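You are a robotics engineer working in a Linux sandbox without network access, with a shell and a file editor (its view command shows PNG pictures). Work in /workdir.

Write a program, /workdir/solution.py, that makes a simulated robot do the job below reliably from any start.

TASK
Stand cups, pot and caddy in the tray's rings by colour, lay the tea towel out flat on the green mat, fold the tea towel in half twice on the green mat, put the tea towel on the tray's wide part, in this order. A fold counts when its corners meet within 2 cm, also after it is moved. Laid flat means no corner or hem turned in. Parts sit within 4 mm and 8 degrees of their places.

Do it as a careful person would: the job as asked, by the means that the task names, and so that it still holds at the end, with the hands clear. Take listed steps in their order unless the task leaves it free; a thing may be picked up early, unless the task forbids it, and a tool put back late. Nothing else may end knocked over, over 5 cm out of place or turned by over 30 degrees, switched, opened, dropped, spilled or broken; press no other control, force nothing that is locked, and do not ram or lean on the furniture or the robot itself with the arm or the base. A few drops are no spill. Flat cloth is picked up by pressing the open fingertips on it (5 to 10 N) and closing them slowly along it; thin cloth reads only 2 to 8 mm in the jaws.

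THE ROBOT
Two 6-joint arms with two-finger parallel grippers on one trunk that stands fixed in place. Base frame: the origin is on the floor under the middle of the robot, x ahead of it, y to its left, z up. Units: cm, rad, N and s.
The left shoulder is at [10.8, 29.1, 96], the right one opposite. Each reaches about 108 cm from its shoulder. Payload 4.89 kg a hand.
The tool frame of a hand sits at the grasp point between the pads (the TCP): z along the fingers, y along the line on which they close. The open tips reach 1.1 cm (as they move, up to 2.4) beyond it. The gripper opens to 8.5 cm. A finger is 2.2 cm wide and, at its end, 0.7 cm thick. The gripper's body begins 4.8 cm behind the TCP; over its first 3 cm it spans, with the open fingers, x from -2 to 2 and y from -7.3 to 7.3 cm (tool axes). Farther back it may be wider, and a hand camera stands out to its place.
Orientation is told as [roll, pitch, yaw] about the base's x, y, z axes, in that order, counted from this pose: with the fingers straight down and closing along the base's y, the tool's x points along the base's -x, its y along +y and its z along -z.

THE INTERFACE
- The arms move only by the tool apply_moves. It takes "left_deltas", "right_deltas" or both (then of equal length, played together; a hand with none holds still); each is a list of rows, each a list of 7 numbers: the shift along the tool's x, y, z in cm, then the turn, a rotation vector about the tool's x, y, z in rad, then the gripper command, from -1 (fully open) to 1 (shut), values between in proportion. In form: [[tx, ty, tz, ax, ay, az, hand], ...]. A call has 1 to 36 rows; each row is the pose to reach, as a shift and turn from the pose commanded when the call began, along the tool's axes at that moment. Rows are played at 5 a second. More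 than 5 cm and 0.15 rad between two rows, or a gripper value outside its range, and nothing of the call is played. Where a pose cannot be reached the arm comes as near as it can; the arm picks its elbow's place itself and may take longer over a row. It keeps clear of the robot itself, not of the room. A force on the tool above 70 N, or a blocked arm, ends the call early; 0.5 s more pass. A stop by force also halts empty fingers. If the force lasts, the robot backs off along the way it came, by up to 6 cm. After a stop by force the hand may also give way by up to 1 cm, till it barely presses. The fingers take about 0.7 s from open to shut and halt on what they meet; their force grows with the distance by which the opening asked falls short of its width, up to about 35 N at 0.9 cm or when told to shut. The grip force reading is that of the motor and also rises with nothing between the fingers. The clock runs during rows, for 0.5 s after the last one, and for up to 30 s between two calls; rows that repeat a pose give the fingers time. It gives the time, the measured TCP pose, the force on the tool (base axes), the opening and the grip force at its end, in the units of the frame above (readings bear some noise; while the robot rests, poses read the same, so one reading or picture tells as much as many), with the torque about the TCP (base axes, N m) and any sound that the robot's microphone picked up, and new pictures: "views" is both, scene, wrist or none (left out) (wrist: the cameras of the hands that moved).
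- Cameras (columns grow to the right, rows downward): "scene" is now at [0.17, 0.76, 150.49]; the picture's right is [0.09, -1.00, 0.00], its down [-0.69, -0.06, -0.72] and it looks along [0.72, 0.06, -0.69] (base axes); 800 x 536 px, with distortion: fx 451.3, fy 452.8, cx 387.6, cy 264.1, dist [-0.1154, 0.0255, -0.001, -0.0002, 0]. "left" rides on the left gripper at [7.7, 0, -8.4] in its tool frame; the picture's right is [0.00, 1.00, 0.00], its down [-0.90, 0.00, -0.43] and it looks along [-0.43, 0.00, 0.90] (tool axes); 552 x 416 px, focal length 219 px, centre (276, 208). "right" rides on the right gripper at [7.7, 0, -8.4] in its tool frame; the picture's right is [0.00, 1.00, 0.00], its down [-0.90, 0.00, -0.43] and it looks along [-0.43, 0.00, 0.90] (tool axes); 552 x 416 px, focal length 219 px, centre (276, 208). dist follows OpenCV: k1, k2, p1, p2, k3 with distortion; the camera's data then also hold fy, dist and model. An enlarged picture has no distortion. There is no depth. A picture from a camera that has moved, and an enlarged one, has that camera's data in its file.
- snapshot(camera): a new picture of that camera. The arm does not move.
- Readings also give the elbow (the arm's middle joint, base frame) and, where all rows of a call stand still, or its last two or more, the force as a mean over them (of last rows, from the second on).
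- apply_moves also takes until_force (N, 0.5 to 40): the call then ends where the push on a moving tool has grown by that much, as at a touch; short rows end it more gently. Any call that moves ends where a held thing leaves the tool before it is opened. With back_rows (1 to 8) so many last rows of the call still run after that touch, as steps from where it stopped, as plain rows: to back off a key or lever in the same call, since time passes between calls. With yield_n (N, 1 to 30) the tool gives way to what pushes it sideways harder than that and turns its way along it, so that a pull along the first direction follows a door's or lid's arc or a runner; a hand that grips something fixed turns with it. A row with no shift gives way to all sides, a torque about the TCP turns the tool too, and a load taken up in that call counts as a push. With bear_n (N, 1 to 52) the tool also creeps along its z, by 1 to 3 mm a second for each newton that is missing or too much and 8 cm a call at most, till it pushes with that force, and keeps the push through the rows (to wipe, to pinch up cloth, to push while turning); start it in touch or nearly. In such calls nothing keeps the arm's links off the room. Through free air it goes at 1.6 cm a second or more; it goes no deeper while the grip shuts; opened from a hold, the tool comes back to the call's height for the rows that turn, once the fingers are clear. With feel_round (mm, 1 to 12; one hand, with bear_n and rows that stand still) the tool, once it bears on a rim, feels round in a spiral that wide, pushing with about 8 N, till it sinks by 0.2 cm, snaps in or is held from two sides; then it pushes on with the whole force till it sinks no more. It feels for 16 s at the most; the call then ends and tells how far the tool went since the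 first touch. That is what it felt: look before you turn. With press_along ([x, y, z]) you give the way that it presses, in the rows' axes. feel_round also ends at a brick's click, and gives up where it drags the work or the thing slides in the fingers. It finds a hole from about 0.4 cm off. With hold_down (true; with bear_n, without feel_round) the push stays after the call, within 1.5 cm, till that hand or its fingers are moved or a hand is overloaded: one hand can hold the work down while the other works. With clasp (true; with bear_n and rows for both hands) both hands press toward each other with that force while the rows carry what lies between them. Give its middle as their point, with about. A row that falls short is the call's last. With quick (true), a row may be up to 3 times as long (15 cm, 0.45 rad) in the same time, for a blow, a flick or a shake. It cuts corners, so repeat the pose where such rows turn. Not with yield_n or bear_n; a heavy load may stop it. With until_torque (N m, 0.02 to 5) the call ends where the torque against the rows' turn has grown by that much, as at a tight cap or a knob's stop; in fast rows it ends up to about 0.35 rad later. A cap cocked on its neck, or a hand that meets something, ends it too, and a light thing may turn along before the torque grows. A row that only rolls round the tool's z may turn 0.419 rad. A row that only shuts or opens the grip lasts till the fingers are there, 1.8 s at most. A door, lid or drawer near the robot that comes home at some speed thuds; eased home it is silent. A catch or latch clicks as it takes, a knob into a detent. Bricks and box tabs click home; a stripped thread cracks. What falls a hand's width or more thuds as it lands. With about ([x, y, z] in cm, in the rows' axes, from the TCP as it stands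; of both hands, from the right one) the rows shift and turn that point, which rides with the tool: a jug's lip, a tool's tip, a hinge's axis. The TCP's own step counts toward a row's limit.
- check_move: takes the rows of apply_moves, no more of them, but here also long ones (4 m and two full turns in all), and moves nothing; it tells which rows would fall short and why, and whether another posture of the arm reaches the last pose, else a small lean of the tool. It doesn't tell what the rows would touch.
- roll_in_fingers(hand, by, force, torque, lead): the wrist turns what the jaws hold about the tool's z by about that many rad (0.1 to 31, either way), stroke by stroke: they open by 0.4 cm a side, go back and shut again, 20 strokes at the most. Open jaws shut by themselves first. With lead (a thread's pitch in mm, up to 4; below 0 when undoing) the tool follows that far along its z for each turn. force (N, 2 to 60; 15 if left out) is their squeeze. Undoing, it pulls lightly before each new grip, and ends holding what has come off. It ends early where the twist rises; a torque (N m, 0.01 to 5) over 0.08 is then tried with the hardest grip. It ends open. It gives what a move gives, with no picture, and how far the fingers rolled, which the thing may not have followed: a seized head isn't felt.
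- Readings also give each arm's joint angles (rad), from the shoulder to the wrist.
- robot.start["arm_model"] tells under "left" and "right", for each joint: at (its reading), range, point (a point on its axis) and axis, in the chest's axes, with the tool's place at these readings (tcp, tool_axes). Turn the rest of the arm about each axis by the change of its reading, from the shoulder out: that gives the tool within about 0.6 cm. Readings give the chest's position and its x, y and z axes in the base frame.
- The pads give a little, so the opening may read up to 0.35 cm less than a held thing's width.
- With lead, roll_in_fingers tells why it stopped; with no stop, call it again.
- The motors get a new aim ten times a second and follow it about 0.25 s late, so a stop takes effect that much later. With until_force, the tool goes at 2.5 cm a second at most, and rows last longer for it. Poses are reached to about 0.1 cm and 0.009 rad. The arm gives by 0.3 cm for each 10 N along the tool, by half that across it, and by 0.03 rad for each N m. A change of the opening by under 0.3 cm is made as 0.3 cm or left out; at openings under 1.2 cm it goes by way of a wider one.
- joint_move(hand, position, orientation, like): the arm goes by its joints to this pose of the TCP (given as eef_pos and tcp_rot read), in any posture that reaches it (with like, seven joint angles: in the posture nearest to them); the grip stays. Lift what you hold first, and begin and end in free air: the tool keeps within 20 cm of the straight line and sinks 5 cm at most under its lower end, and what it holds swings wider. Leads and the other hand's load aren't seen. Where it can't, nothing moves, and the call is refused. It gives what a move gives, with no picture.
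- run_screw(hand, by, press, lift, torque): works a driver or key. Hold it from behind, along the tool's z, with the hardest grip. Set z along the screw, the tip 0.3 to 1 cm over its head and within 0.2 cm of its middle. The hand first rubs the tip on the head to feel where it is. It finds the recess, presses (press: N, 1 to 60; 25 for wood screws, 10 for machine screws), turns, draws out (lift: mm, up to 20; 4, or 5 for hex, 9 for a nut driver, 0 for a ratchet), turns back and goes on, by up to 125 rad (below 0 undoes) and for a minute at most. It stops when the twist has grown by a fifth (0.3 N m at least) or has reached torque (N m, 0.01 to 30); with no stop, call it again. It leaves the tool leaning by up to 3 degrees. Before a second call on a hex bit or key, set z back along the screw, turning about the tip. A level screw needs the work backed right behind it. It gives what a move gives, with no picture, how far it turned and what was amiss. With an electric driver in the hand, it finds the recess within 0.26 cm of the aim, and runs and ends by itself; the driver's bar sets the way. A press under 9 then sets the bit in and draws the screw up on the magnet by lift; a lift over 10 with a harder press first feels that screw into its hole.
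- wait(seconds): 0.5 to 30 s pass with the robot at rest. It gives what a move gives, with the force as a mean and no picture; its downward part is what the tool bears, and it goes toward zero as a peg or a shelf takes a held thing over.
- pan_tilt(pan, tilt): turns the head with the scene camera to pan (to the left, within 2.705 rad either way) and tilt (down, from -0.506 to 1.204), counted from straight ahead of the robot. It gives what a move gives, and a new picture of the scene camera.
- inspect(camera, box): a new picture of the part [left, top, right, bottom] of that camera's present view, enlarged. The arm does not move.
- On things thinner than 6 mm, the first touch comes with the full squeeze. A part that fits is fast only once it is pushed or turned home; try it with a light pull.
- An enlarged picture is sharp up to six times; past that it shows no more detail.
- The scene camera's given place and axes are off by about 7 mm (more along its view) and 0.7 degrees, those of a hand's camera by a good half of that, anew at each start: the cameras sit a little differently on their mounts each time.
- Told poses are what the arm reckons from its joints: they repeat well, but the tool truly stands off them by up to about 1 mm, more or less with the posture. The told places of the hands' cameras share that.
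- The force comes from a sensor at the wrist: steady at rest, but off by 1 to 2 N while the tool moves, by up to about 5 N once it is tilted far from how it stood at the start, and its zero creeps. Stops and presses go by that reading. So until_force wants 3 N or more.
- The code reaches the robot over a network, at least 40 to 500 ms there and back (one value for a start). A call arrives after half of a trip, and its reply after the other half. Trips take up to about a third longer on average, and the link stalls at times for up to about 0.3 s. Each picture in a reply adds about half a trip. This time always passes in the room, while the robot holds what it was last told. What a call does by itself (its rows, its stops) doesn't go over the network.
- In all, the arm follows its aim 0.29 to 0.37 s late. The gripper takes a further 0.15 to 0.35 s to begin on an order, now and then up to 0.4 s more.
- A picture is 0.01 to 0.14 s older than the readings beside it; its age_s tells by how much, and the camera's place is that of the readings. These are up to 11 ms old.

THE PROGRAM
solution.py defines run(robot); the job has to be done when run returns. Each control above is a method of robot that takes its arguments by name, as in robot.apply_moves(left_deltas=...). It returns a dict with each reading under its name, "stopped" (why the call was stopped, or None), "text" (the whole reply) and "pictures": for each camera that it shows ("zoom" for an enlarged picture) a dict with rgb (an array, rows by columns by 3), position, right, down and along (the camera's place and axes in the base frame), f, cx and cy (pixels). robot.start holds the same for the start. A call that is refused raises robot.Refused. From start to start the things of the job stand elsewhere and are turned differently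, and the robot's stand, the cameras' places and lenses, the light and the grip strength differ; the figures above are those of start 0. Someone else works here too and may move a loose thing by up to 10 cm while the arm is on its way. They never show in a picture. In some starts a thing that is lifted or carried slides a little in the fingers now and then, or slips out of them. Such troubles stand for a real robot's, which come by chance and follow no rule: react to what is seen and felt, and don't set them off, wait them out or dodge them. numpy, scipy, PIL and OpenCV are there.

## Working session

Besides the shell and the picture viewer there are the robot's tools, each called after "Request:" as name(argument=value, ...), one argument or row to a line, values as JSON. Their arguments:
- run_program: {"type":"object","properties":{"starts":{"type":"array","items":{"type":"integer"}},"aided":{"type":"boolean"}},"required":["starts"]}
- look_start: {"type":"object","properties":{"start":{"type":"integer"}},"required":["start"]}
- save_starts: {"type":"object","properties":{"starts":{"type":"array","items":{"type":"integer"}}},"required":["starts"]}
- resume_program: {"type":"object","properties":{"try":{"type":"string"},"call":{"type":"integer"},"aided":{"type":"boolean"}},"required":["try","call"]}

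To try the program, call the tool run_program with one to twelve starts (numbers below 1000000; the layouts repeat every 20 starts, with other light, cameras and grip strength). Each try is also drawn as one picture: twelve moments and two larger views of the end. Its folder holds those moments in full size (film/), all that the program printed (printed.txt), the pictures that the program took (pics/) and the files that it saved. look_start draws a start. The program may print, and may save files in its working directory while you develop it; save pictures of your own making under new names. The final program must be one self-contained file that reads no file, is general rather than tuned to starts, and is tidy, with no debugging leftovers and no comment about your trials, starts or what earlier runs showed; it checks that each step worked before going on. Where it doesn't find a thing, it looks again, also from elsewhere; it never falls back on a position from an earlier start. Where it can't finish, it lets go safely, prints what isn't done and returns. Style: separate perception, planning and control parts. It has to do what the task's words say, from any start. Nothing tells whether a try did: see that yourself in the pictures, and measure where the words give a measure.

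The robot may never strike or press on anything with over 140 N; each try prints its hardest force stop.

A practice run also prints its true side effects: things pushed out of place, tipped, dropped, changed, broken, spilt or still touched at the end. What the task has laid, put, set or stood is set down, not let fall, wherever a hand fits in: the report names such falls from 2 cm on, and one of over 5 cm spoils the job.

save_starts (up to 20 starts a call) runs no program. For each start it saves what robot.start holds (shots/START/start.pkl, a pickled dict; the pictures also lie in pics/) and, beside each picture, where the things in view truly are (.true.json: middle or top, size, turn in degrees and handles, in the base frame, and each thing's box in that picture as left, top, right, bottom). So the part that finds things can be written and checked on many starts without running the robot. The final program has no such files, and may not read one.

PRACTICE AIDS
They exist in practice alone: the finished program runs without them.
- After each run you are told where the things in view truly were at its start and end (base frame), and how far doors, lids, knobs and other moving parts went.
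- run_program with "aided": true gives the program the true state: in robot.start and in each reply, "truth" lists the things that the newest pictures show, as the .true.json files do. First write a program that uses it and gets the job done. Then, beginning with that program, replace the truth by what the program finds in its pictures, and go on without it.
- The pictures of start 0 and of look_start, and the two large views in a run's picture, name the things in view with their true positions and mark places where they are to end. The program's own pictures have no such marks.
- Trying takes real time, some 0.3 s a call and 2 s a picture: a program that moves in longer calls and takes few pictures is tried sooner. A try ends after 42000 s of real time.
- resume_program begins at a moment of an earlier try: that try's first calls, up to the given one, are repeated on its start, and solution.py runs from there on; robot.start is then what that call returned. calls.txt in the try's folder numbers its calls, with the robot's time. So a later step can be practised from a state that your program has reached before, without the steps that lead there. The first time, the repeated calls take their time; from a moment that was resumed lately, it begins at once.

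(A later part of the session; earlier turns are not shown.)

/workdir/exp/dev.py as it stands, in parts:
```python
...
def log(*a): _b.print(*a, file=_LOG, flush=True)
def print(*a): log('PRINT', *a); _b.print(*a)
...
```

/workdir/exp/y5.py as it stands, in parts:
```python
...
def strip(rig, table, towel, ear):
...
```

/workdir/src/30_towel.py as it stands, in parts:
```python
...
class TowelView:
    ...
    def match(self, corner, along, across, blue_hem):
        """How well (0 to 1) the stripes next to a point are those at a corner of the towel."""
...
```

Request:
run_program(
  starts=[60,61,62,63,64,65,66,67,68,69,70,71],
  aided=true,
)

```text
start 60: the program ran to its end; ended at 330 s after 148 calls; force stops 0; side effects: none; picture: runs/038_start60/film.png
truly, at the start (base frame, cm): tea tray middle [95.0, 37.6, 73.0], turned -90.0 degrees; small tea cup middle [75.8, 15.7, 74.6], turned 102.0 degrees; small tea cup middle [94.4, 15.8, 74.6], turned -115.0 degrees; sugar pot middle [66.0, 18.6, 74.8], turned -113.0 degrees; tea caddy middle [85.2, 15.7, 74.8], turned 167.0 degrees; tea towel middle [72.8, 36.7, 73.8], its own corners [[71.5, 49.4, 72.2], [67.0, 41.7, 72.1], [78.2, 22.4, 72.1], [68.9, 30.4, 74.0]], 19% lying open; green mat top [89.0, -15.2, 72.0], turned -90.0 degrees; tray's wide part top [95.0, 33.8, 72.6], turned -90.0 degrees; microfibre cloth middle [70.1, 82.9, 74.3], its own corners [[52.4, 98.7, 74.3], [54.5, 66.4, 74.3], [86.8, 67.8, 74.4], [84.7, 100.0, 74.3]], 100% lying open
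truly, at the end (base frame, cm): tea tray middle [94.7, 37.1, 73.0], turned -91.0 degrees; small tea cup middle [91.5, 47.3, 75.2], turned 103.0 degrees; small tea cup middle [84.6, 47.4, 75.2], turned -115.0 degrees; sugar pot middle [98.2, 47.2, 75.4], turned -113.0 degrees; tea caddy middle [105.3, 47.1, 75.5], turned 121.0 degrees; tea towel middle [72.8, 36.7, 73.8], its own corners [[71.5, 49.4, 72.2], [67.0, 41.7, 72.1], [78.2, 22.4, 72.1], [68.9, 30.4, 74.0]], 19% lying open; green mat top [89.0, -15.2, 72.0], turned -90.0 degrees; tray's wide part top [94.6, 33.4, 72.6], turned -91.0 degrees; folded yellow t-shirt middle [73.8, -61.4, 75.1], turned 1.0 degrees; folded yellow t-shirt middle [73.5, -61.6, 73.0], turned -1.0 degrees; microfibre cloth middle [70.1, 82.9, 74.3], its own corners [[52.4, 98.7, 74.3], [54.5, 66.4, 74.3], [86.8, 67.8, 74.4], [84.7, 100.0, 74.3]], 100% lying open
Looking again: stopped in row 11 (left hand): the held thing left the tool; the commanded pose is now the measured one.
Looking again: no caddy was found within reach.
Looking again: no caddy was found within reach.
Looking again: no caddy was found within reach.
Looking again: no caddy was found within reach.
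Looking again: no caddy was found within reach.
Looking again: no caddy was found within reach.
Looking again: no caddy was found within reach.
Looking again: no caddy was found within reach.
Stopped: not all of the cups, pot and caddy could be stood in their rings. Not done: stand cups, pot and caddy in their rings; spread the towel, fold it twice and put it on the tray; make sure that cups, pot and caddy still stand in their rings.

start 61: the program ran to its end; ended at 492 s after 206 calls; force stops 0; side effects: none; picture: runs/038_start61/film.png
truly, at the start (base frame, cm): tea tray middle [89.1, 35.4, 73.0], turned -1.0 degrees; small tea cup middle [64.2, 16.4, 74.6], turned -98.0 degrees; small tea cup middle [93.2, 15.1, 74.6], turned 136.0 degrees; sugar pot middle [53.0, 20.7, 74.8], turned 40.0 degrees; tea caddy middle [80.2, 15.9, 74.8], turned 12.0 degrees; tea towel middle [62.6, 38.7, 73.8], its own corners [[67.2, 50.2, 72.1], [59.4, 44.7, 72.1], [65.4, 24.5, 72.1], [63.4, 33.5, 75.0]], 22% lying open; green mat top [79.0, -15.2, 72.0], turned -90.0 degrees; tray's wide part top [92.9, 35.3, 72.6], turned -1.0 degrees
truly, at the end (base frame, cm): tea tray middle [89.1, 35.4, 73.0], turned -1.0 degrees; small tea cup middle [78.8, 25.3, 75.2], turned -97.0 degrees; small tea cup middle [78.9, 32.1, 75.2], turned 136.0 degrees; sugar pot middle [79.0, 38.8, 75.4], turned 40.0 degrees; tea caddy middle [79.2, 45.7, 75.4], turned 13.0 degrees; tea towel middle [92.8, 35.1, 73.0], its own corners [[99.8, 24.7, 73.4], [99.3, 24.6, 72.8], [99.1, 24.3, 72.7], [98.4, 24.3, 73.3]], 26% lying open; green mat top [79.0, -15.2, 72.0], turned -90.0 degrees; tray's wide part top [92.9, 35.3, 72.6], turned -1.0 degrees; folded yellow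 t-shirt middle [63.8, -61.4, 75.1], turned 1.0 degrees; folded yellow t-shirt middle [63.5, -61.6, 73.0], turned -1.0 degrees; microfibre cloth middle [60.1, 82.9, 74.3], its own corners [[42.4, 98.7, 74.3], [44.5, 66.4, 74.3], [76.8, 67.8, 74.4], [74.7, 100.0, 74.3]], 100% lying open
truly, parts that move: window handle turns from 0 (shut) to 90 (open) degrees: 0 at the start, 0 to 0 on the way, 0 at the end
Done.

start 62: the program ran to its end; ended at 601 s after 243 calls; force stops 0; side effects: none; picture: runs/038_start62/film.png
truly, at the start (base frame, cm): tea tray middle [94.6, 36.7, 73.0], turned -1.0 degrees; small tea cup middle [65.4, 13.2, 74.6], turned 105.0 degrees; small tea cup middle [90.3, 16.1, 74.6], turned -85.0 degrees; sugar pot middle [59.0, 22.5, 74.8], turned 96.0 degrees; tea caddy middle [74.7, 17.9, 74.8], turned -87.0 degrees; tea towel middle [71.5, 35.4, 74.0], its own corners [[70.4, 47.9, 72.1], [65.5, 40.0, 72.1], [78.4, 23.5, 72.1], [79.6, 26.5, 72.1]], 21% lying open; green mat top [84.0, -15.2, 72.0], turned -90.0 degrees; tray's wide part top [98.3, 36.6, 72.6], turned -1.0 degrees
truly, at the end (base frame, cm): tea tray middle [94.6, 36.7, 73.0], turned -1.0 degrees; small tea cup middle [84.3, 26.8, 75.2], turned 105.0 degrees; small tea cup middle [84.4, 33.5, 75.2], turned -85.0 degrees; sugar pot middle [84.5, 40.3, 75.4], turned 96.0 degrees; tea caddy middle [84.6, 47.0, 75.4], turned -88.0 degrees; tea towel middle [98.1, 37.2, 73.0], its own corners [[105.3, 26.9, 73.4], [105.0, 26.9, 72.8], [104.9, 27.2, 72.7], [103.8, 26.7, 74.7]], 26% lying open; green mat top [84.0, -15.2, 72.0], turned -90.0 degrees; tray's wide part top [98.3, 36.6, 72.6], turned -1.0 degrees; folded yellow t-shirt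 middle [68.8, -61.4, 75.1], turned 1.0 degrees; folded yellow t-shirt middle [68.5, -61.6, 73.0], turned -1.0 degrees; microfibre cloth middle [65.1, 82.9, 74.3], its own corners [[47.4, 98.7, 74.3], [49.5, 66.4, 74.3], [81.8, 67.8, 74.4], [79.7, 100.0, 74.3]], 100% lying open
Looking again: the tray and its rings were not found.
Looking again: the towel is not between the fingers.
Done.

start 63: the program ran to its end; ended at 1735 s after 670 calls; force stops 0; side effects: none; picture: runs/038_start63/film.png
truly, at the start (base frame, cm): tea tray middle [90.5, 37.1, 73.0], turned 92.0 degrees; small tea cup middle [60.5, 14.2, 74.6], turned -172.0 degrees; small tea cup middle [93.8, 12.9, 74.6], turned 128.0 degrees; sugar pot middle [55.6, 24.3, 74.8], turned 93.0 degrees; tea caddy middle [71.9, 14.7, 74.8], turned -165.0 degrees; tea towel middle [59.7, 38.3, 74.0], its own corners [[57.7, 50.1, 72.1], [54.4, 41.3, 72.1], [66.4, 24.8, 72.3], [54.9, 34.2, 73.0]], 19% lying open; green mat top [79.0, -15.2, 72.0], turned -90.0 degrees; tray's wide part top [90.3, 40.8, 72.6], turned 92.0 degrees
truly, at the end (base frame, cm): tea tray middle [90.4, 37.1, 73.0], turned 92.0 degrees; small tea cup middle [100.9, 27.3, 75.2], turned -172.0 degrees; small tea cup middle [94.0, 27.1, 75.2], turned 128.0 degrees; sugar pot middle [87.3, 26.9, 75.4], turned 93.0 degrees; tea caddy middle [80.5, 26.6, 75.4], turned -165.0 degrees; tea towel middle [90.3, 40.0, 73.1], its own corners [[98.3, 45.5, 72.7], [100.7, 45.5, 74.5], [100.7, 47.3, 73.2], [101.3, 46.2, 73.5]], 26% lying open; green mat top [79.0, -15.2, 72.0], turned -90.0 degrees; tray's wide part top [90.3, 40.8, 72.6], turned 92.0 degrees; folded yellow t-shirt middle [63.8, -61.4, 75.1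], turned 1.0 degrees; folded yellow t-shirt middle [63.5, -61.6, 73.0], turned -1.0 degrees; microfibre cloth middle [60.1, 82.9, 74.3], its own corners [[42.4, 98.7, 74.3], [44.5, 66.4, 74.3], [76.8, 67.8, 74.4], [74.7, 100.0, 74.3]], 100% lying open
Looking again: stopped in row 3 (right hand): the held thing left the tool; the commanded pose is now the measured one.
Looking again: stopped in row 3 (right hand): the held thing left the tool; the commanded pose is now the measured one.
Beginning anew with the towel: stopped in row 3 (right hand): the held thing left the tool; the commanded pose is now the measured one.
Looking again: the towel is not between the fingers.
Looking again: the towel is not between the fingers.
Beginning anew with the towel: stopped in row 4 (right hand): the held thing left the tool; the commanded pose is now the measured one.
Looking again: the towel is not between the fingers.
Looking again: the towel is not between the fingers.
Done.

start 64: the program ran to its end; ended at 682 s after 241 calls; force stops 0; side effects: none; picture: runs/038_start64/film.png
truly, at the start (base frame, cm): tea tray middle [97.4, 35.9, 73.0], turned 99.0 degrees; small tea cup middle [72.5, 15.6, 74.6], turned -98.0 degrees; small tea cup middle [93.8, 13.4, 74.6], turned -34.0 degrees; sugar pot middle [64.0, 17.7, 74.8], turned -11.0 degrees; tea caddy middle [82.2, 13.4, 74.8], turned -108.0 degrees; tea towel middle [71.1, 36.2, 73.9], its own corners [[69.7, 48.0, 72.1], [64.6, 40.0, 72.1], [78.0, 22.4, 72.1], [80.3, 28.3, 72.1]], 22% lying open; green mat top [89.0, -15.2, 72.0], turned -90.0 degrees; tray's wide part top [96.8, 39.6, 72.6], turned 99.0 degrees; microfibre cloth middle [70.1, 82.9, 74.3], its own corners [[52.4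, 98.7, 74.3], [54.5, 66.4, 74.3], [86.8, 67.8, 74.4], [84.7, 100.0, 74.3]], 100% lying open
truly, at the end (base frame, cm): tea tray middle [97.4, 35.9, 73.0], turned 99.0 degrees; small tea cup middle [102.4, 26.5, 75.2], turned -98.0 degrees; small tea cup middle [109.1, 27.6, 75.2], turned -15.0 degrees; sugar pot middle [95.8, 25.3, 75.4], turned -10.0 degrees; tea caddy middle [89.0, 24.2, 75.4], turned -108.0 degrees; tea towel middle [96.8, 38.8, 73.2], its own corners [[106.6, 47.2, 73.1], [106.4, 46.8, 72.7], [105.2, 46.8, 72.7], [107.2, 45.5, 73.3]], 26% lying open; green mat top [89.0, -15.2, 72.0], turned -90.0 degrees; tray's wide part top [96.8, 39.6, 72.6], turned 99.0 degrees; folded yellow t-shirt middle [73.8, -61.4, 75.1], turned 1.0 degrees; folded yellow t-shirt middle [73.5, -61.6, 73.0], turned -1.0 degrees; microfibre cloth middle [70.1, 82.9, 74.3], its own corners [[52.4, 98.7, 74.3], [54.5, 66.4, 74.3], [86.8, 67.8, 74.4], [84.7, 100.0, 74.3]], 100% lying open
truly, parts that move: window handle turns from 0 (shut) to 90 (open) degrees: 0 at the start, 0 to 0 on the way, 0 at the end
Looking again: the caddy is no longer where it was.
Done.

start 65: the program ran to its end; ended at 685 s after 290 calls; force stops 0; side effects: none; picture: runs/038_start65/film.png
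truly, at the start (base frame, cm): tea tray middle [93.1, 31.4, 73.0], turned 7.0 degrees; small tea cup middle [68.8, 10.7, 74.6], turned -85.0 degrees; small tea cup middle [93.3, 9.1, 74.6], turned 125.0 degrees; sugar pot middle [60.5, 11.1, 74.8], turned -106.0 degrees; tea caddy middle [81.0, 10.6, 74.8], turned -25.0 degrees; tea towel middle [65.9, 31.1, 74.0], its own corners [[63.3, 43.2, 72.3], [59.9, 34.6, 72.1], [74.6, 19.4, 72.1], [74.7, 24.1, 72.1]], 20% lying open; green mat top [84.0, -20.2, 72.0], turned -90.0 degrees; tray's wide part top [96.8, 31.8, 72.6], turned 7.0 degrees; microfibre cloth middle [65.1, 77.9, 74.3], its own corners [[47.4, 93.7, 74.3], [49.5, 61.4, 74.3], [81.8, 62.8, 74.4], [79.7, 95.0, 74.3]], 100% lying open; teapot middle [93.0, 70.0, 79.9], turned 110.0 degrees
truly, at the end (base frame, cm): tea tray middle [93.1, 31.4, 73.0], turned 7.0 degrees; small tea cup middle [82.6, 33.6, 75.2], turned -84.0 degrees; small tea cup middle [81.7, 40.2, 75.2], turned 125.0 degrees; sugar pot middle [84.3, 20.1, 75.4], turned -106.0 degrees; tea caddy middle [83.5, 26.8, 75.4], turned -25.0 degrees; tea towel middle [96.6, 32.0, 73.2], its own corners [[104.6, 22.4, 74.4], [104.4, 24.6, 72.8], [104.5, 23.7, 72.7], [104.0, 22.4, 74.5]], 26% lying open; green mat top [84.0, -20.2, 72.0], turned -90.0 degrees; tray's wide part top [96.8, 31.8, 72.6], turned 7.0 degrees; microfibre cloth middle [65.1, 77.9, 74.3], its own corners [[47.4, 93.7, 74.3], [49.5, 61.4, 74.3], [81.8, 62.8, 74.4], [79.7, 95.0, 74.3]], 100% lying open; folded yellow t-shirt middle [68.8, -66.4, 75.1], turned 1.0 degrees; folded yellow t-shirt middle [68.5, -66.6, 73.0], turned -1.0 degrees
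truly, parts that move: window handle turns from 0 (shut) to 90 (open) degrees: 0 at the start, 0 to 0 on the way, 0 at the end
Looking again: the right camera does not show the mat's edges clearly.
Looking again: the cup is no longer where it was.
Looking again: no pot was found within reach.
Done.

start 66: the program ran to its end; ended at 747 s after 298 calls; force stops 0; side effects: none; picture: runs/038_start66/film.png
truly, at the start (base frame, cm): tea tray middle [92.4, 31.1, 73.0], turned 1.0 degrees; small tea cup middle [70.0, 8.7, 74.6], turned -1.0 degrees; small tea cup middle [93.9, 9.4, 74.6], turned 107.0 degrees; sugar pot middle [60.5, 14.8, 74.8], turned -98.0 degrees; tea caddy middle [82.8, 8.3, 74.8], turned 103.0 degrees; tea towel middle [63.6, 31.8, 74.1], its own corners [[62.6, 43.2, 72.1], [58.3, 35.9, 72.1], [71.6, 18.7, 72.1], [59.8, 24.8, 74.5]], 20% lying open; green mat top [84.0, -20.2, 72.0], turned -90.0 degrees; tray's wide part top [96.1, 31.2, 72.6], turned 1.0 degrees
truly, at the end (base frame, cm): tea tray middle [92.4, 31.0, 73.0], turned 1.0 degrees; small tea cup middle [82.4, 20.5, 75.3], turned 0.0 degrees; small tea cup middle [82.3, 27.3, 75.2], turned 108.0 degrees; sugar pot middle [82.1, 34.1, 75.4], turned -99.0 degrees; tea caddy middle [82.1, 40.8, 75.4], turned 103.0 degrees; tea towel middle [95.3, 32.0, 73.2], its own corners [[102.3, 22.4, 72.7], [101.3, 21.0, 73.1], [102.2, 21.4, 72.9], [102.6, 22.1, 72.9]], 26% lying open; green mat top [84.0, -20.2, 72.0], turned -90.0 degrees; tray's wide part top [96.1, 31.1, 72.6], turned 1.0 degrees; microfibre cloth middle [65.1, 77.9, 74.3], its own corners [[47.4, 93.7, 74.3], [49.5, 61.4, 74.3], [81.8, 62.8, 74.4], [79.7, 95.0, 74.3]], 100% lying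 open; folded yellow t-shirt middle [68.8, -66.4, 75.1], turned 1.0 degrees; folded yellow t-shirt middle [68.5, -66.6, 73.0], turned -1.0 degrees
Done.

start 67: the program ran to its end; ended at 556 s after 230 calls; force stops 0; side effects: none; picture: runs/038_start67/film.png
truly, at the start (base frame, cm): tea tray middle [95.1, 30.9, 73.0], turned 3.0 degrees; small tea cup middle [71.5, 10.8, 74.6], turned -109.0 degrees; small tea cup middle [87.7, 10.7, 74.6], turned -105.0 degrees; sugar pot middle [62.3, 9.0, 74.8], turned -134.0 degrees; tea caddy middle [80.0, 8.0, 74.8], turned -83.0 degrees; tea towel middle [69.0, 34.4, 74.1], its own corners [[70.3, 47.2, 72.1], [64.3, 40.7, 72.1], [72.5, 20.5, 72.1], [73.5, 25.8, 72.1]], 21% lying open; green mat top [84.0, -20.2, 72.0], turned -90.0 degrees; tray's wide part top [98.8, 31.1, 72.6], turned 3.0 degrees
truly, at the end (base frame, cm): tea tray middle [95.1, 30.9, 73.0], turned 3.0 degrees; small tea cup middle [85.6, 20.2, 75.2], turned -109.0 degrees; small tea cup middle [85.1, 27.0, 75.2], turned -132.0 degrees; sugar pot middle [84.7, 33.8, 75.4], turned -134.0 degrees; tea caddy middle [84.5, 40.6, 75.4], turned -83.0 degrees; tea towel middle [97.7, 33.3, 73.6], its own corners [[105.3, 23.2, 72.7], [104.8, 25.6, 72.9], [104.5, 25.5, 72.7], [104.1, 22.8, 72.9]], 24% lying open; green mat top [84.0, -20.2, 72.0], turned -90.0 degrees; tray's wide part top [98.8, 31.1, 72.6], turned 3.0 degrees; microfibre cloth middle [65.1, 77.9, 74.3], its own corners [[47.4, 93.7, 74.3], [49.5, 61.4, 74.3], [81.8, 62.8, 74.4], [79.7, 95.0, 74.3]], 100% lying open; folded yellow t-shirt middle [68.8, -66.4, 75.1], turned 1.0 degrees; folded yellow t-shirt middle [68.5, -66.6, 73.0], turned -1.0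 degrees
truly, parts that move: window handle turns from 0 (shut) to 90 (open) degrees: 0 at the start, 0 to 0 on the way, 0 at the end
Done.

start 68: the program ran to its end; ended at 701 s after 282 calls; force stops 0; side effects: none; picture: runs/038_start68/film.png
truly, at the start (base frame, cm): tea tray middle [95.0, 36.5, 73.0], turned -2.0 degrees; small tea cup middle [70.3, 14.6, 74.6], turned -85.0 degrees; small tea cup middle [91.6, 15.4, 74.6], turned -61.0 degrees; sugar pot middle [62.1, 15.7, 74.8], turned -108.0 degrees; tea caddy middle [78.6, 16.0, 74.8], turned -102.0 degrees; tea towel middle [66.1, 34.8, 73.9], its own corners [[65.0, 47.8, 72.1], [60.9, 38.8, 72.1], [73.4, 20.2, 72.1], [62.1, 32.3, 73.1]], 21% lying open; green mat top [84.0, -15.2, 72.0], turned -90.0 degrees; tray's wide part top [98.8, 36.4, 72.6], turned -2.0 degrees
truly, at the end (base frame, cm): tea tray middle [95.0, 36.5, 73.0], turned -2.0 degrees; small tea cup middle [84.6, 26.7, 75.2], turned -81.0 degrees; small tea cup middle [84.7, 33.5, 75.3], turned -65.0 degrees; sugar pot middle [85.0, 40.2, 75.4], turned -107.0 degrees; tea caddy middle [85.3, 47.1, 75.4], turned -101.0 degrees; tea towel middle [98.1, 37.0, 73.1], its own corners [[102.5, 26.3, 72.7], [102.9, 25.7, 72.7], [104.6, 26.0, 72.7], [104.4, 26.5, 72.7]], 26% lying open; green mat top [84.0, -15.2, 72.0], turned -90.0 degrees; tray's wide part top [98.8, 36.3, 72.6], turned -2.0 degrees; folded yellow t-shirt middle [68.8, -61.4, 75.1], turned 1.0 degrees; folded yellow t-shirt middle [68.5, -61.6, 73.0], turned -1.0 degrees; microfibre cloth middle [65.1, 82.9, 74.3], its own corners [[47.4, 98.7, 74.3], [49.5, 66.4, 74.3], [81.8, 67.8, 74.4], [79.7, 100.0, 74.3]], 100% lying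 open
truly, parts that move: window handle turns from 0 (shut) to 90 (open) degrees: 0 at the start, 0 to 0 on the way, 0 at the end
Done.

start 69: the program ran to its end; ended at 656 s after 257 calls; force stops 0; side effects: none; picture: runs/038_start69/film.png
truly, at the start (base frame, cm): tea tray middle [94.0, 41.1, 73.0], turned 3.0 degrees; small tea cup middle [68.6, 22.0, 74.6], turned -72.0 degrees; small tea cup middle [93.5, 18.1, 74.6], turned -96.0 degrees; sugar pot middle [60.3, 10.0, 74.8], turned -10.0 degrees; tea caddy middle [83.6, 20.4, 74.8], turned -89.0 degrees; tea towel middle [69.6, 41.0, 73.9], its own corners [[70.2, 53.2, 72.3], [64.8, 45.5, 72.1], [73.7, 26.6, 72.1], [63.7, 36.0, 72.8]], 18% lying open; green mat top [84.0, -10.2, 72.0], turned -90.0 degrees; tray's wide part top [97.7, 41.3, 72.6], turned 3.0 degrees
truly, at the end (base frame, cm): tea tray middle [94.0, 41.1, 73.0], turned 3.0 degrees; small tea cup middle [84.5, 30.3, 75.2], turned -73.0 degrees; small tea cup middle [84.1, 37.2, 75.2], turned -97.0 degrees; sugar pot middle [83.7, 44.0, 75.4], turned -10.0 degrees; tea caddy middle [83.3, 50.6, 75.4], turned -89.0 degrees; tea towel middle [96.5, 41.6, 73.2], its own corners [[103.5, 31.0, 72.8], [102.1, 30.7, 73.6], [102.2, 30.4, 74.3], [102.7, 31.8, 72.7]], 26% lying open; green mat top [84.0, -10.2, 72.0], turned -90.0 degrees; tray's wide part top [97.7, 41.3, 72.6], turned 3.0 degrees; folded yellow t-shirt middle [68.8, -56.4, 75.1], turned 1.0 degrees; folded yellow t-shirt middle [68.5, -56.6, 73.0], turned -1.0 degrees; microfibre cloth middle [65.1, 87.9, 74.3], its own corners [[47.4, 103.7, 74.3], [49.5, 71.4, 74.3], [81.8, 72.8, 74.4], [79.7, 105.0, 74.3]], 100% lying open
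truly, parts that move: window handle turns from 0 (shut) to 90 (open) degrees: 0 at the start, 0 to 0 on the way, 0 at the end
Looking again: the towel is not between the fingers.
Done.

start 70: the program ran to its end; ended at 176 s after 92 calls; force stops 0; side effects: none; picture: runs/038_start70/film.png
truly, at the start (base frame, cm): tea tray middle [90.9, 41.0, 73.0], turned -1.0 degrees; small tea cup middle [68.2, 19.9, 74.6], turned 127.0 degrees; small tea cup middle [91.5, 19.6, 74.6], turned -125.0 degrees; sugar pot middle [58.5, 18.9, 74.8], turned 42.0 degrees; tea caddy middle [81.9, 18.2, 74.8], turned -30.0 degrees; tea towel middle [63.6, 41.1, 74.0], its own corners [[62.1, 53.9, 72.1], [58.8, 45.1, 72.1], [70.5, 28.8, 72.1], [58.1, 37.0, 73.8]], 22% lying open; green mat top [84.0, -10.2, 72.0], turned -90.0 degrees; tray's wide part top [94.6, 41.0, 72.6], turned -1.0 degrees
truly, at the end (base frame, cm): tea tray middle [90.9, 41.0, 73.0], turned -1.0 degrees; small tea cup middle [68.2, 19.9, 74.6], turned 127.0 degrees; small tea cup middle [91.5, 19.6, 74.6], turned -125.0 degrees; sugar pot middle [58.5, 18.9, 74.8], turned 42.0 degrees; tea caddy middle [81.9, 18.2, 74.8], turned -30.0 degrees; tea towel middle [63.6, 41.1, 74.0], its own corners [[62.1, 53.9, 72.1], [58.8, 45.1, 72.1], [70.5, 28.8, 72.1], [58.1, 37.0, 73.8]], 22% lying open; green mat top [84.0, -10.2, 72.0], turned -90.0 degrees; tray's wide part top [94.6, 41.0, 72.6], turned -1.0 degrees; folded yellow t-shirt middle [68.8, -56.4, 75.1], turned 1.0 degrees; folded yellow t-shirt middle [68.5, -56.6, 73.0], turned -1.0 degrees; microfibre cloth middle [65.1, 87.9, 74.3], its own corners [[47.4, 103.7, 74.3], [49.5, 71.4, 74.3], [81.8, 72.8, 74.4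], [79.7, 105.0, 74.3]], 100% lying open
Looking again: the tray and its rings were not found.
Looking again: the tray and its rings were not found.
Looking again: the tray and its rings were not found.
Looking again: the tray and its rings were not found.
Looking again: the tray and its rings were not found.
Looking again: the tray and its rings were not found.
Looking again: the tray and its rings were not found.
Looking again: the tray and its rings were not found.
Looking again: the tray and its rings were not found.
Looking again: the tray and its rings were not found.
Stopped: not all of the cups, pot and caddy could be stood in their rings. Not done: stand cups, pot and caddy in their rings; spread the towel, fold it twice and put it on the tray; make sure that cups, pot and caddy still stand in their rings.

start 71: the program ran to its end; ended at 701 s after 262 calls; force stops 0; side effects: none; picture: runs/038_start71/film.png
truly, at the start (base frame, cm): tea tray middle [92.0, 37.3, 73.0], turned 4.0 degrees; small tea cup middle [66.8, 13.4, 74.6], turned -167.0 degrees; small tea cup middle [84.0, 16.7, 74.6], turned -153.0 degrees; sugar pot middle [54.8, 21.5, 74.8], turned -93.0 degrees; tea caddy middle [74.4, 13.0, 74.8], turned -94.0 degrees; tea towel middle [62.6, 38.7, 74.2], its own corners [[66.4, 49.4, 72.1], [59.5, 45.0, 72.1], [64.0, 23.4, 73.6], [61.5, 36.6, 77.8]], 19% lying open; green mat top [79.0, -15.2, 72.0], turned -90.0 degrees; tray's wide part top [95.7, 37.5, 72.6], turned 4.0 degrees; microfibre cloth middle [60.1, 82.9, 74.3], its own corners [[42.4, 98.7, 74.3], [44.5, 66.4, 74.3], [76.8, 67.8, 74.4], [74.7, 100.0, 74.3]], 100% lying open
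truly, at the end (base frame, cm): tea tray middle [92.0, 37.3, 73.0], turned 4.0 degrees; small tea cup middle [82.0, 33.2, 75.2], turned -168.0 degrees; small tea cup middle [82.5, 26.5, 75.2], turned -153.0 degrees; sugar pot middle [81.6, 40.1, 75.4], turned -98.0 degrees; tea caddy middle [81.2, 46.8, 75.4], turned -95.0 degrees; tea towel middle [94.8, 37.4, 73.0], its own corners [[101.0, 27.4, 72.7], [100.2, 26.7, 73.1], [102.6, 27.0, 73.4], [102.1, 26.9, 73.0]], 26% lying open; green mat top [79.0, -15.2, 72.0], turned -90.0 degrees; tray's wide part top [95.7, 37.5, 72.6], turned 4.0 degrees; folded yellow t-shirt middle [63.8, -61.4, 75.1], turned 1.0 degrees; folded yellow t-shirt middle [63.5, -61.6, 73.0], turned -1.0 degrees; microfibre cloth middle [60.1, 82.9, 74.3], its own corners [[42.4, 98.7, 74.3], [44.5, 66.4, 74.3], [76.8, 67.8, 74.4], [74.7, 100.0, 74.3]], 100% lying open
truly, parts that move: window handle turns from 0 (shut) to 90 (open) degrees: 0 at the start, 0 to 0 on the way, 0 at the end
Looking again: the cup is no longer where it was.
Done.
```

```bash
cd /workdir
cat > tmp/sum.py <<'E'
import sys,re,glob,ast,numpy as np
def sp(c):
    c=np.array(c); return max(np.linalg.norm(a-b) for a in c for b in c), max(np.linalg.norm(a[:2]-b[:2]) for a in c for b in c)
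for d in sorted(glob.glob(f'/workdir/runs/{sys.argv[1]}*')):
    print('==',d.split('/')[-1]); real=0
    for l in open(d+'/log.txt'):
        m=re.match(r'\s*(\d+) real +(\d+)',l)
        if m: real=int(m[2]); n=int(m[1])
        m=re.search(r'(FLAT|HALF|PACKET|TRAY|SNAP jaws) (\(\[\[.*?\]\], [\d.]+, [\d.]+\))',l)
        if m:
            c,lo,tz=ast.literal_eval(m[2]); e=''
            if m[1] in('PACKET','TRAY'): e='3D %.1f 2D %.1f'%sp(c)
            print(f'  {n:3d} {real:4d} {m[1]:9s}',c,lo,tz,e)
        if '> take_hem' in l or l.startswith('PRINT Beg') or l.startswith('END'): print('      ',l.strip()[:110])
        if '> look_at_wide_part top' in l: print('      ',l.strip()[20:130])
E
python3 tmp/sum.py 038
```

```text
== 038_start60
       END real 478
== 038_start61
  133  759 FLAT      [[57.7, -35.9, 72.1], [86.8, -35.4, 72.1], [86.8, 7.8, 72.1], [57.2, 7.1, 72.2]] 0.99 73.0 
  153  893 HALF      [[55.4, -19.4, 72.2], [84.5, -19.5, 72.4], [85.4, -19.3, 72.5], [55.7, -19.2, 72.1]] 0.51 73.1 
       > take_hem (True, [0.24, 0.24])
  163  956 SNAP jaws [[45.1, -10.5, 75.7], [73.7, -11.9, 72.5], [74.6, -11.8, 72.6], [45.8, -10.5, 75.1]] 0.5 75.7 
  174 1051 PACKET    [[71.7, -11.2, 72.8], [70.5, -12.1, 72.2], [71.3, -11.9, 72.2], [70.7, -11.5, 72.8]] 0.27 74.3 3D 1.6 2D 1.5
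       > take_hem (True, [0.31])
  189 1172 SNAP jaws [[66.0, 6.5, 72.8], [66.9, 5.3, 72.3], [66.8, 6.1, 72.3], [66.2, 5.5, 72.8]] 0.25 75.6 
  198 1407 TRAY      [[99.8, 24.7, 73.4], [99.3, 24.6, 72.8], [99.1, 24.3, 72.7], [98.4, 24.3, 73.3]] 0.26 74.6 3D 1.5 2D 1.5
       top11 area 330 [92.64 35.43] d[15.41 14.26] b[21.7  22.19] skew 0.0 dir 87 mf 0.1 lack [0.4 0.4 0.  0.3] SPREA
       END real 1429
== 038_start62
  170  982 FLAT      [[62.5, -38.5, 72.1], [91.8, -36.7, 72.1], [89.9, 6.3, 72.1], [61.2, 4.1, 74.2]] 1.0 74.2 
  190 1121 HALF      [[60.3, -30.4, 72.1], [89.6, -30.2, 72.1], [90.3, -29.5, 72.3], [61.0, -30.2, 72.1]] 0.51 73.4 
       > take_hem (True, [0.24, 0.27])
  200 1239 SNAP jaws [[50.0, -11.0, 75.9], [78.6, -11.7, 72.1], [79.3, -11.2, 72.4], [50.7, -10.8, 75.3]] 0.49 75.9 
  211 1404 PACKET    [[74.2, -11.9, 72.8], [73.2, -12.2, 72.1], [73.9, -11.6, 72.1], [73.6, -11.5, 73.7]] 0.26 74.4 3D 1.8 2D 1.0
       > take_hem (True, [0.31])
  226 1530 SNAP jaws [[71.3, 6.5, 72.8], [71.6, 5.5, 72.1], [71.0, 6.2, 72.1], [70.8, 5.8, 73.7]] 0.25 75.6 
  235 1680 TRAY      [[105.3, 26.9, 73.4], [105.0, 26.9, 72.8], [104.9, 27.2, 72.7], [103.8, 26.7, 74.7]] 0.26 74.7 3D 2.3 2D 1.5
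       top13 area 331 [97.98 37.53] d[15.27 14.36] b[22.07 21.92] skew 0.1 dir 88 mf 0.3 lack [ 0.4  0.4 -0.1  0.3] S
       END real 1695
== 038_start63
  233 1503 FLAT      [[86.0, -37.1, 72.1], [57.0, -36.5, 73.6], [57.3, 6.6, 72.8], [86.6, 6.1, 72.3]] 0.99 73.6 
  253 1636 HALF      [[85.1, -19.4, 72.8], [56.2, -19.1, 73.9], [55.6, -19.5, 72.1], [84.9, -19.0, 72.1]] 0.52 73.9 
       PRINT Beginning anew with the towel: stopped in row 3 (right hand): the held thing left the tool; the commande
  390 2753 FLAT      [[87.0, 6.2, 72.4], [57.6, 5.9, 72.1], [57.3, -37.1, 72.1], [87.0, -36.9, 72.2]] 0.98 72.7 
  410 2872 HALF      [[85.4, -16.4, 72.1], [56.8, -19.4, 72.1], [56.0, -19.8, 72.1], [85.5, -19.1, 73.0]] 0.51 73.3 
       PRINT Beginning anew with the towel: stopped in row 4 (right hand): the held thing left the tool; the commande
  597 4128 FLAT      [[85.0, 7.1, 72.4], [56.1, 5.7, 72.8], [56.4, -37.0, 72.1], [85.8, -36.4, 72.7]] 1.0 72.9 
  617 4272 HALF      [[85.4, -19.0, 72.1], [56.4, -19.0, 72.1], [55.6, -19.8, 72.5], [85.1, -18.8, 72.9]] 0.51 73.6 
       > take_hem (True, [0.23, 0.29])
  628 4385 SNAP jaws [[73.9, -12.2, 72.1], [45.8, -11.0, 75.0], [44.8, -11.2, 75.9], [73.4, -12.1, 72.9]] 0.5 75.9 
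  639 4564 PACKET    [[70.8, -12.4, 72.1], [69.9, -11.6, 73.3], [71.0, -11.9, 72.7], [70.3, -12.4, 72.6]] 0.27 74.4 3D 1.7 2D 1.2
       > take_hem (True, [0.36])
  654 4708 SNAP jaws [[66.6, 5.6, 72.1], [65.6, 4.8, 73.3], [66.0, 5.9, 72.9], [66.5, 5.2, 72.8]] 0.26 75.6 
  662 4929 TRAY      [[98.3, 45.5, 72.7], [100.7, 45.5, 74.5], [100.7, 47.3, 73.2], [101.3, 46.2, 73.5]] 0.26 74.9 3D 3.2 2D 3.1
       top59 area 334 [90.18 39.64] d[22.36 22.55] b[15.65 13.76] skew 0.0 dir 88 mf 0.3 lack [0.1 0.2 0.9 0.2] SPREA
       END real 4952
== 038_start64
  168 1009 FLAT      [[64.7, -40.3, 72.1], [93.9, -39.7, 72.1], [93.7, 3.3, 72.1], [64.1, 3.0, 72.1]] 0.99 72.6 
  188 1186 HALF      [[65.0, -35.5, 72.3], [94.3, -35.5, 72.2], [95.2, -35.3, 72.1], [65.6, -35.3, 72.1]] 0.51 73.1 
       > take_hem (True, [0.24, 0.24])
  199 1339 SNAP jaws [[55.2, -11.1, 75.8], [83.7, -11.5, 72.2], [84.6, -11.3, 72.1], [55.8, -11.2, 75.2]] 0.49 75.9 
  210 1514 PACKET    [[78.6, -11.7, 72.7], [78.4, -11.6, 72.2], [79.1, -11.4, 72.1], [77.3, -11.9, 72.9]] 0.27 74.0 3D 2.0 2D 1.9
       > take_hem (True, [0.31])
  225 1597 SNAP jaws [[76.7, 5.8, 72.7], [76.6, 5.7, 72.2], [76.5, 6.4, 72.1], [76.7, 4.6, 72.9]] 0.25 75.4 
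  233 1748 TRAY      [[106.6, 47.2, 73.1], [106.4, 46.8, 72.7], [105.2, 46.8, 72.7], [107.2, 45.5, 73.3]] 0.26 75.4 3D 2.5 2D 2.4
       top14 area 332 [96.84 38.55] d[22.14 21.84] b[15.77 14.07] skew 0.5 dir 95 mf 0.4 lack [0.2 0.5 0.5 0.3] SPREA
       END real 1767
== 038_start65
  215  989 FLAT      [[62.6, -41.1, 72.1], [91.8, -40.9, 72.1], [91.9, 2.6, 72.1], [62.2, 1.8, 72.2]] 0.99 72.8 
  235 1146 HALF      [[60.9, -30.6, 72.5], [90.0, -30.3, 72.2], [90.4, -30.2, 72.1], [60.6, -30.0, 72.1]] 0.5 73.1 
       > take_hem (True, [0.25, 0.28])
  246 1285 SNAP jaws [[50.4, -16.3, 75.6], [78.8, -16.9, 72.2], [79.2, -16.8, 72.1], [50.3, -15.9, 75.6]] 0.49 75.6 
  257 1452 PACKET    [[72.8, -17.1, 72.8], [73.1, -17.2, 72.2], [73.5, -17.1, 72.1], [72.8, -16.6, 72.9]] 0.26 73.7 3D 1.2 2D 0.9
       > take_hem (True, [0.33])
  273 1556 SNAP jaws [[71.3, 0.9, 72.7], [71.4, 1.2, 72.2], [71.3, 1.6, 72.1], [70.7, 0.9, 72.8]] 0.25 75.5 
  282 1707 TRAY      [[104.6, 22.4, 74.4], [104.4, 24.6, 72.8], [104.5, 23.7, 72.7], [104.0, 22.4, 74.5]] 0.26 75.3 3D 2.8 2D 2.2
       top15 area 326 [96.42 32.35] d[15.45 13.37] b[22.28 22.17] skew 0.1 dir 97 mf 0.3 lack [0.4 0.1 0.1 0.2] SPREA
       END real 1723
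== 038_start66
  225 1303 FLAT      [[91.3, 1.4, 72.1], [61.8, 1.5, 72.1], [61.7, -42.1, 72.2], [91.4, -42.0, 72.3]] 1.0 72.6 
  245 1507 HALF      [[90.3, -30.5, 72.3], [60.7, -30.8, 72.3], [60.6, -31.1, 72.5], [90.4, -30.8, 72.5]] 0.5 72.9 
       > take_hem (True, [0.24, 0.24])
  255 1586 SNAP jaws [[79.4, -16.2, 72.3], [50.6, -16.0, 75.3], [50.4, -16.2, 75.6], [79.4, -16.5, 72.5]] 0.49 75.6 
  266 1684 PACKET    [[74.1, -16.2, 72.1], [73.7, -16.5, 72.6], [74.0, -16.8, 72.4], [74.1, -16.5, 72.3]] 0.25 73.5 3D 0.7 2D 0.6
       > take_hem (True, [0.32])
  281 1773 SNAP jaws [[71.2, 1.0, 72.1], [71.3, 0.6, 72.6], [71.7, 0.9, 72.4], [71.4, 1.1, 72.3]] 0.25 75.6 
  290 1933 TRAY      [[102.3, 22.4, 72.7], [101.3, 21.0, 73.1], [102.2, 21.4, 72.9], [102.6, 22.1, 72.9]] 0.26 75.4 3D 1.8 2D 1.7
       top24 area 327 [95.25 32.41] d[14.63 14.3 ] b[22.45 21.98] skew 0.1 dir 88 mf 0.4 lack [0.4 0.6 0.3 0.5] SPREA
       END real 1951
== 038_start67
  157  912 FLAT      [[69.1, -43.5, 72.7], [98.2, -42.2, 72.1], [96.2, 1.1, 72.1], [66.8, -0.2, 72.1]] 1.0 72.8 
  177 1015 HALF      [[60.9, -30.3, 73.0], [89.9, -30.6, 72.2], [90.3, -30.1, 72.1], [60.8, -30.3, 72.1]] 0.51 73.0 
       > take_hem (True, [0.22, 0.25])
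  187 1114 SNAP jaws [[50.4, -16.3, 75.6], [78.8, -16.8, 72.2], [79.2, -16.3, 72.1], [50.5, -16.3, 75.4]] 0.49 75.7 
  198 1271 PACKET    [[73.9, -16.6, 72.5], [73.6, -16.8, 72.1], [74.0, -16.3, 72.1], [73.2, -16.8, 72.9]] 0.26 74.1 3D 1.2 2D 0.9
       > take_hem (True, [0.32])
  213 1405 SNAP jaws [[71.3, 0.9, 72.5], [71.6, 0.6, 72.2], [71.1, 1.0, 72.1], [71.3, 0.2, 72.9]] 0.26 75.5 
  222 1602 TRAY      [[105.3, 23.2, 72.7], [104.8, 25.6, 72.9], [104.5, 25.5, 72.7], [104.1, 22.8, 72.9]] 0.24 75.8 3D 2.9 2D 2.9
       top14 area 319 [97.87 33.48] d[15.57 13.47] b[22.31 21.21] skew 1.7 dir 89 mf 0.2 lack [0.5 0.6 0.9 0.3] SPREA
       END real 1620
== 038_start68
  209 1235 FLAT      [[91.2, 6.6, 72.1], [62.1, 6.6, 72.1], [61.7, -37.2, 72.1], [91.5, -36.8, 72.1]] 1.0 72.8 
  229 1399 HALF      [[90.3, -30.1, 72.1], [61.0, -30.4, 72.5], [60.4, -30.6, 72.8], [90.1, -30.4, 72.2]] 0.52 73.0 
       > take_hem (True, [0.23, 0.29])
  239 1529 SNAP jaws [[79.4, -11.4, 72.1], [50.7, -10.6, 75.2], [50.2, -10.8, 75.7], [79.0, -11.6, 72.2]] 0.49 75.7 
  250 1638 PACKET    [[76.1, -11.0, 72.1], [75.2, -11.2, 72.6], [76.3, -11.0, 72.2], [76.0, -11.2, 72.2]] 0.26 74.1 3D 1.2 2D 1.1
       > take_hem (True, [0.32])
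  265 1727 SNAP jaws [[71.6, 5.4, 72.1], [71.5, 4.5, 72.6], [71.5, 5.6, 72.3], [71.7, 5.2, 72.2]] 0.25 75.5 
  274 1882 TRAY      [[102.5, 26.3, 72.7], [102.9, 25.7, 72.7], [104.6, 26.0, 72.7], [104.4, 26.5, 72.7]] 0.26 74.5 3D 2.1 2D 2.1
       top22 area 334 [98.02 37.1 ] d[15.5  14.56] b[22.01 21.96] skew 0.3 dir 84 mf 0.2 lack [ 0.8  0.7 -0.1  0.2] S
       END real 1897
== 038_start69
  184 1135 FLAT      [[90.7, -32.1, 72.2], [61.9, -31.6, 72.1], [62.0, 11.8, 73.1], [91.2, 11.2, 72.1]] 0.98 73.3 
  204 1344 HALF      [[89.7, -30.1, 72.5], [60.6, -30.0, 72.4], [60.0, -29.9, 72.1], [89.5, -29.5, 72.3]] 0.53 73.1 
       > take_hem (True, [0.24, 0.32])
  214 1464 SNAP jaws [[79.3, -10.3, 72.5], [50.8, -10.2, 75.4], [52.9, -10.5, 73.6], [79.1, -9.8, 72.3]] 0.48 76.0 
  225 1579 PACKET    [[73.6, -10.6, 72.2], [72.0, -11.0, 73.2], [72.2, -11.4, 73.6], [73.4, -10.1, 72.1]] 0.27 74.1 3D 2.3 2D 1.8
       > take_hem (True, [0.32])
  240 1675 SNAP jaws [[71.5, 7.1, 72.2], [71.7, 5.5, 73.2], [71.9, 5.7, 73.7], [71.0, 6.9, 72.1]] 0.25 75.6 
  249 1841 TRAY      [[103.5, 31.0, 72.8], [102.1, 30.7, 73.6], [102.2, 30.4, 74.3], [102.7, 31.8, 72.7]] 0.26 74.9 3D 2.2 2D 1.5
       top17 area 328 [96.41 41.84] d[14.73 14.52] b[22.25 21.89] skew 0.6 dir 86 mf 0.2 lack [0.7 0.  0.4 0.2] SPREA
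       END real 1856
== 038_start70
       END real 240
== 038_start71
  189 1014 FLAT      [[86.4, 6.2, 72.1], [57.0, 5.7, 72.1], [57.1, -37.7, 72.1], [86.8, -37.2, 72.3]] 1.0 72.8 
  209 1180 HALF      [[85.1, -19.2, 72.2], [55.6, -19.2, 72.4], [55.2, -19.6, 72.5], [85.0, -19.4, 72.4]] 0.52 73.0 
       > take_hem (True, [0.25, 0.28])
  219 1315 SNAP jaws [[74.5, -11.6, 72.3], [46.3, -10.8, 74.8], [45.3, -10.9, 75.7], [74.2, -11.9, 72.4]] 0.5 75.7 
  230 1491 PACKET    [[71.3, -11.7, 72.3], [70.0, -11.6, 72.7], [71.3, -11.6, 72.9], [71.1, -11.8, 72.5]] 0.27 73.5 3D 1.4 2D 1.3
       > take_hem (True, [0.31])
  245 1583 SNAP jaws [[66.6, 6.3, 72.3], [66.4, 5.0, 72.6], [66.5, 6.3, 72.7], [66.8, 6.1, 72.5]] 0.25 75.3 
  254 1754 TRAY      [[101.0, 27.4, 72.7], [100.2, 26.7, 73.1], [102.6, 27.0, 73.4], [102.1, 26.9, 73.0]] 0.26 75.0 3D 2.4 2D 2.4
       top18 area 328 [94.9  37.74] d[15.67 13.82] b[21.97 21.9 ] skew 0.1 dir 90 mf 0.2 lack [0.6 0.4 0.  0.3] SPREA
       END real 1772
```

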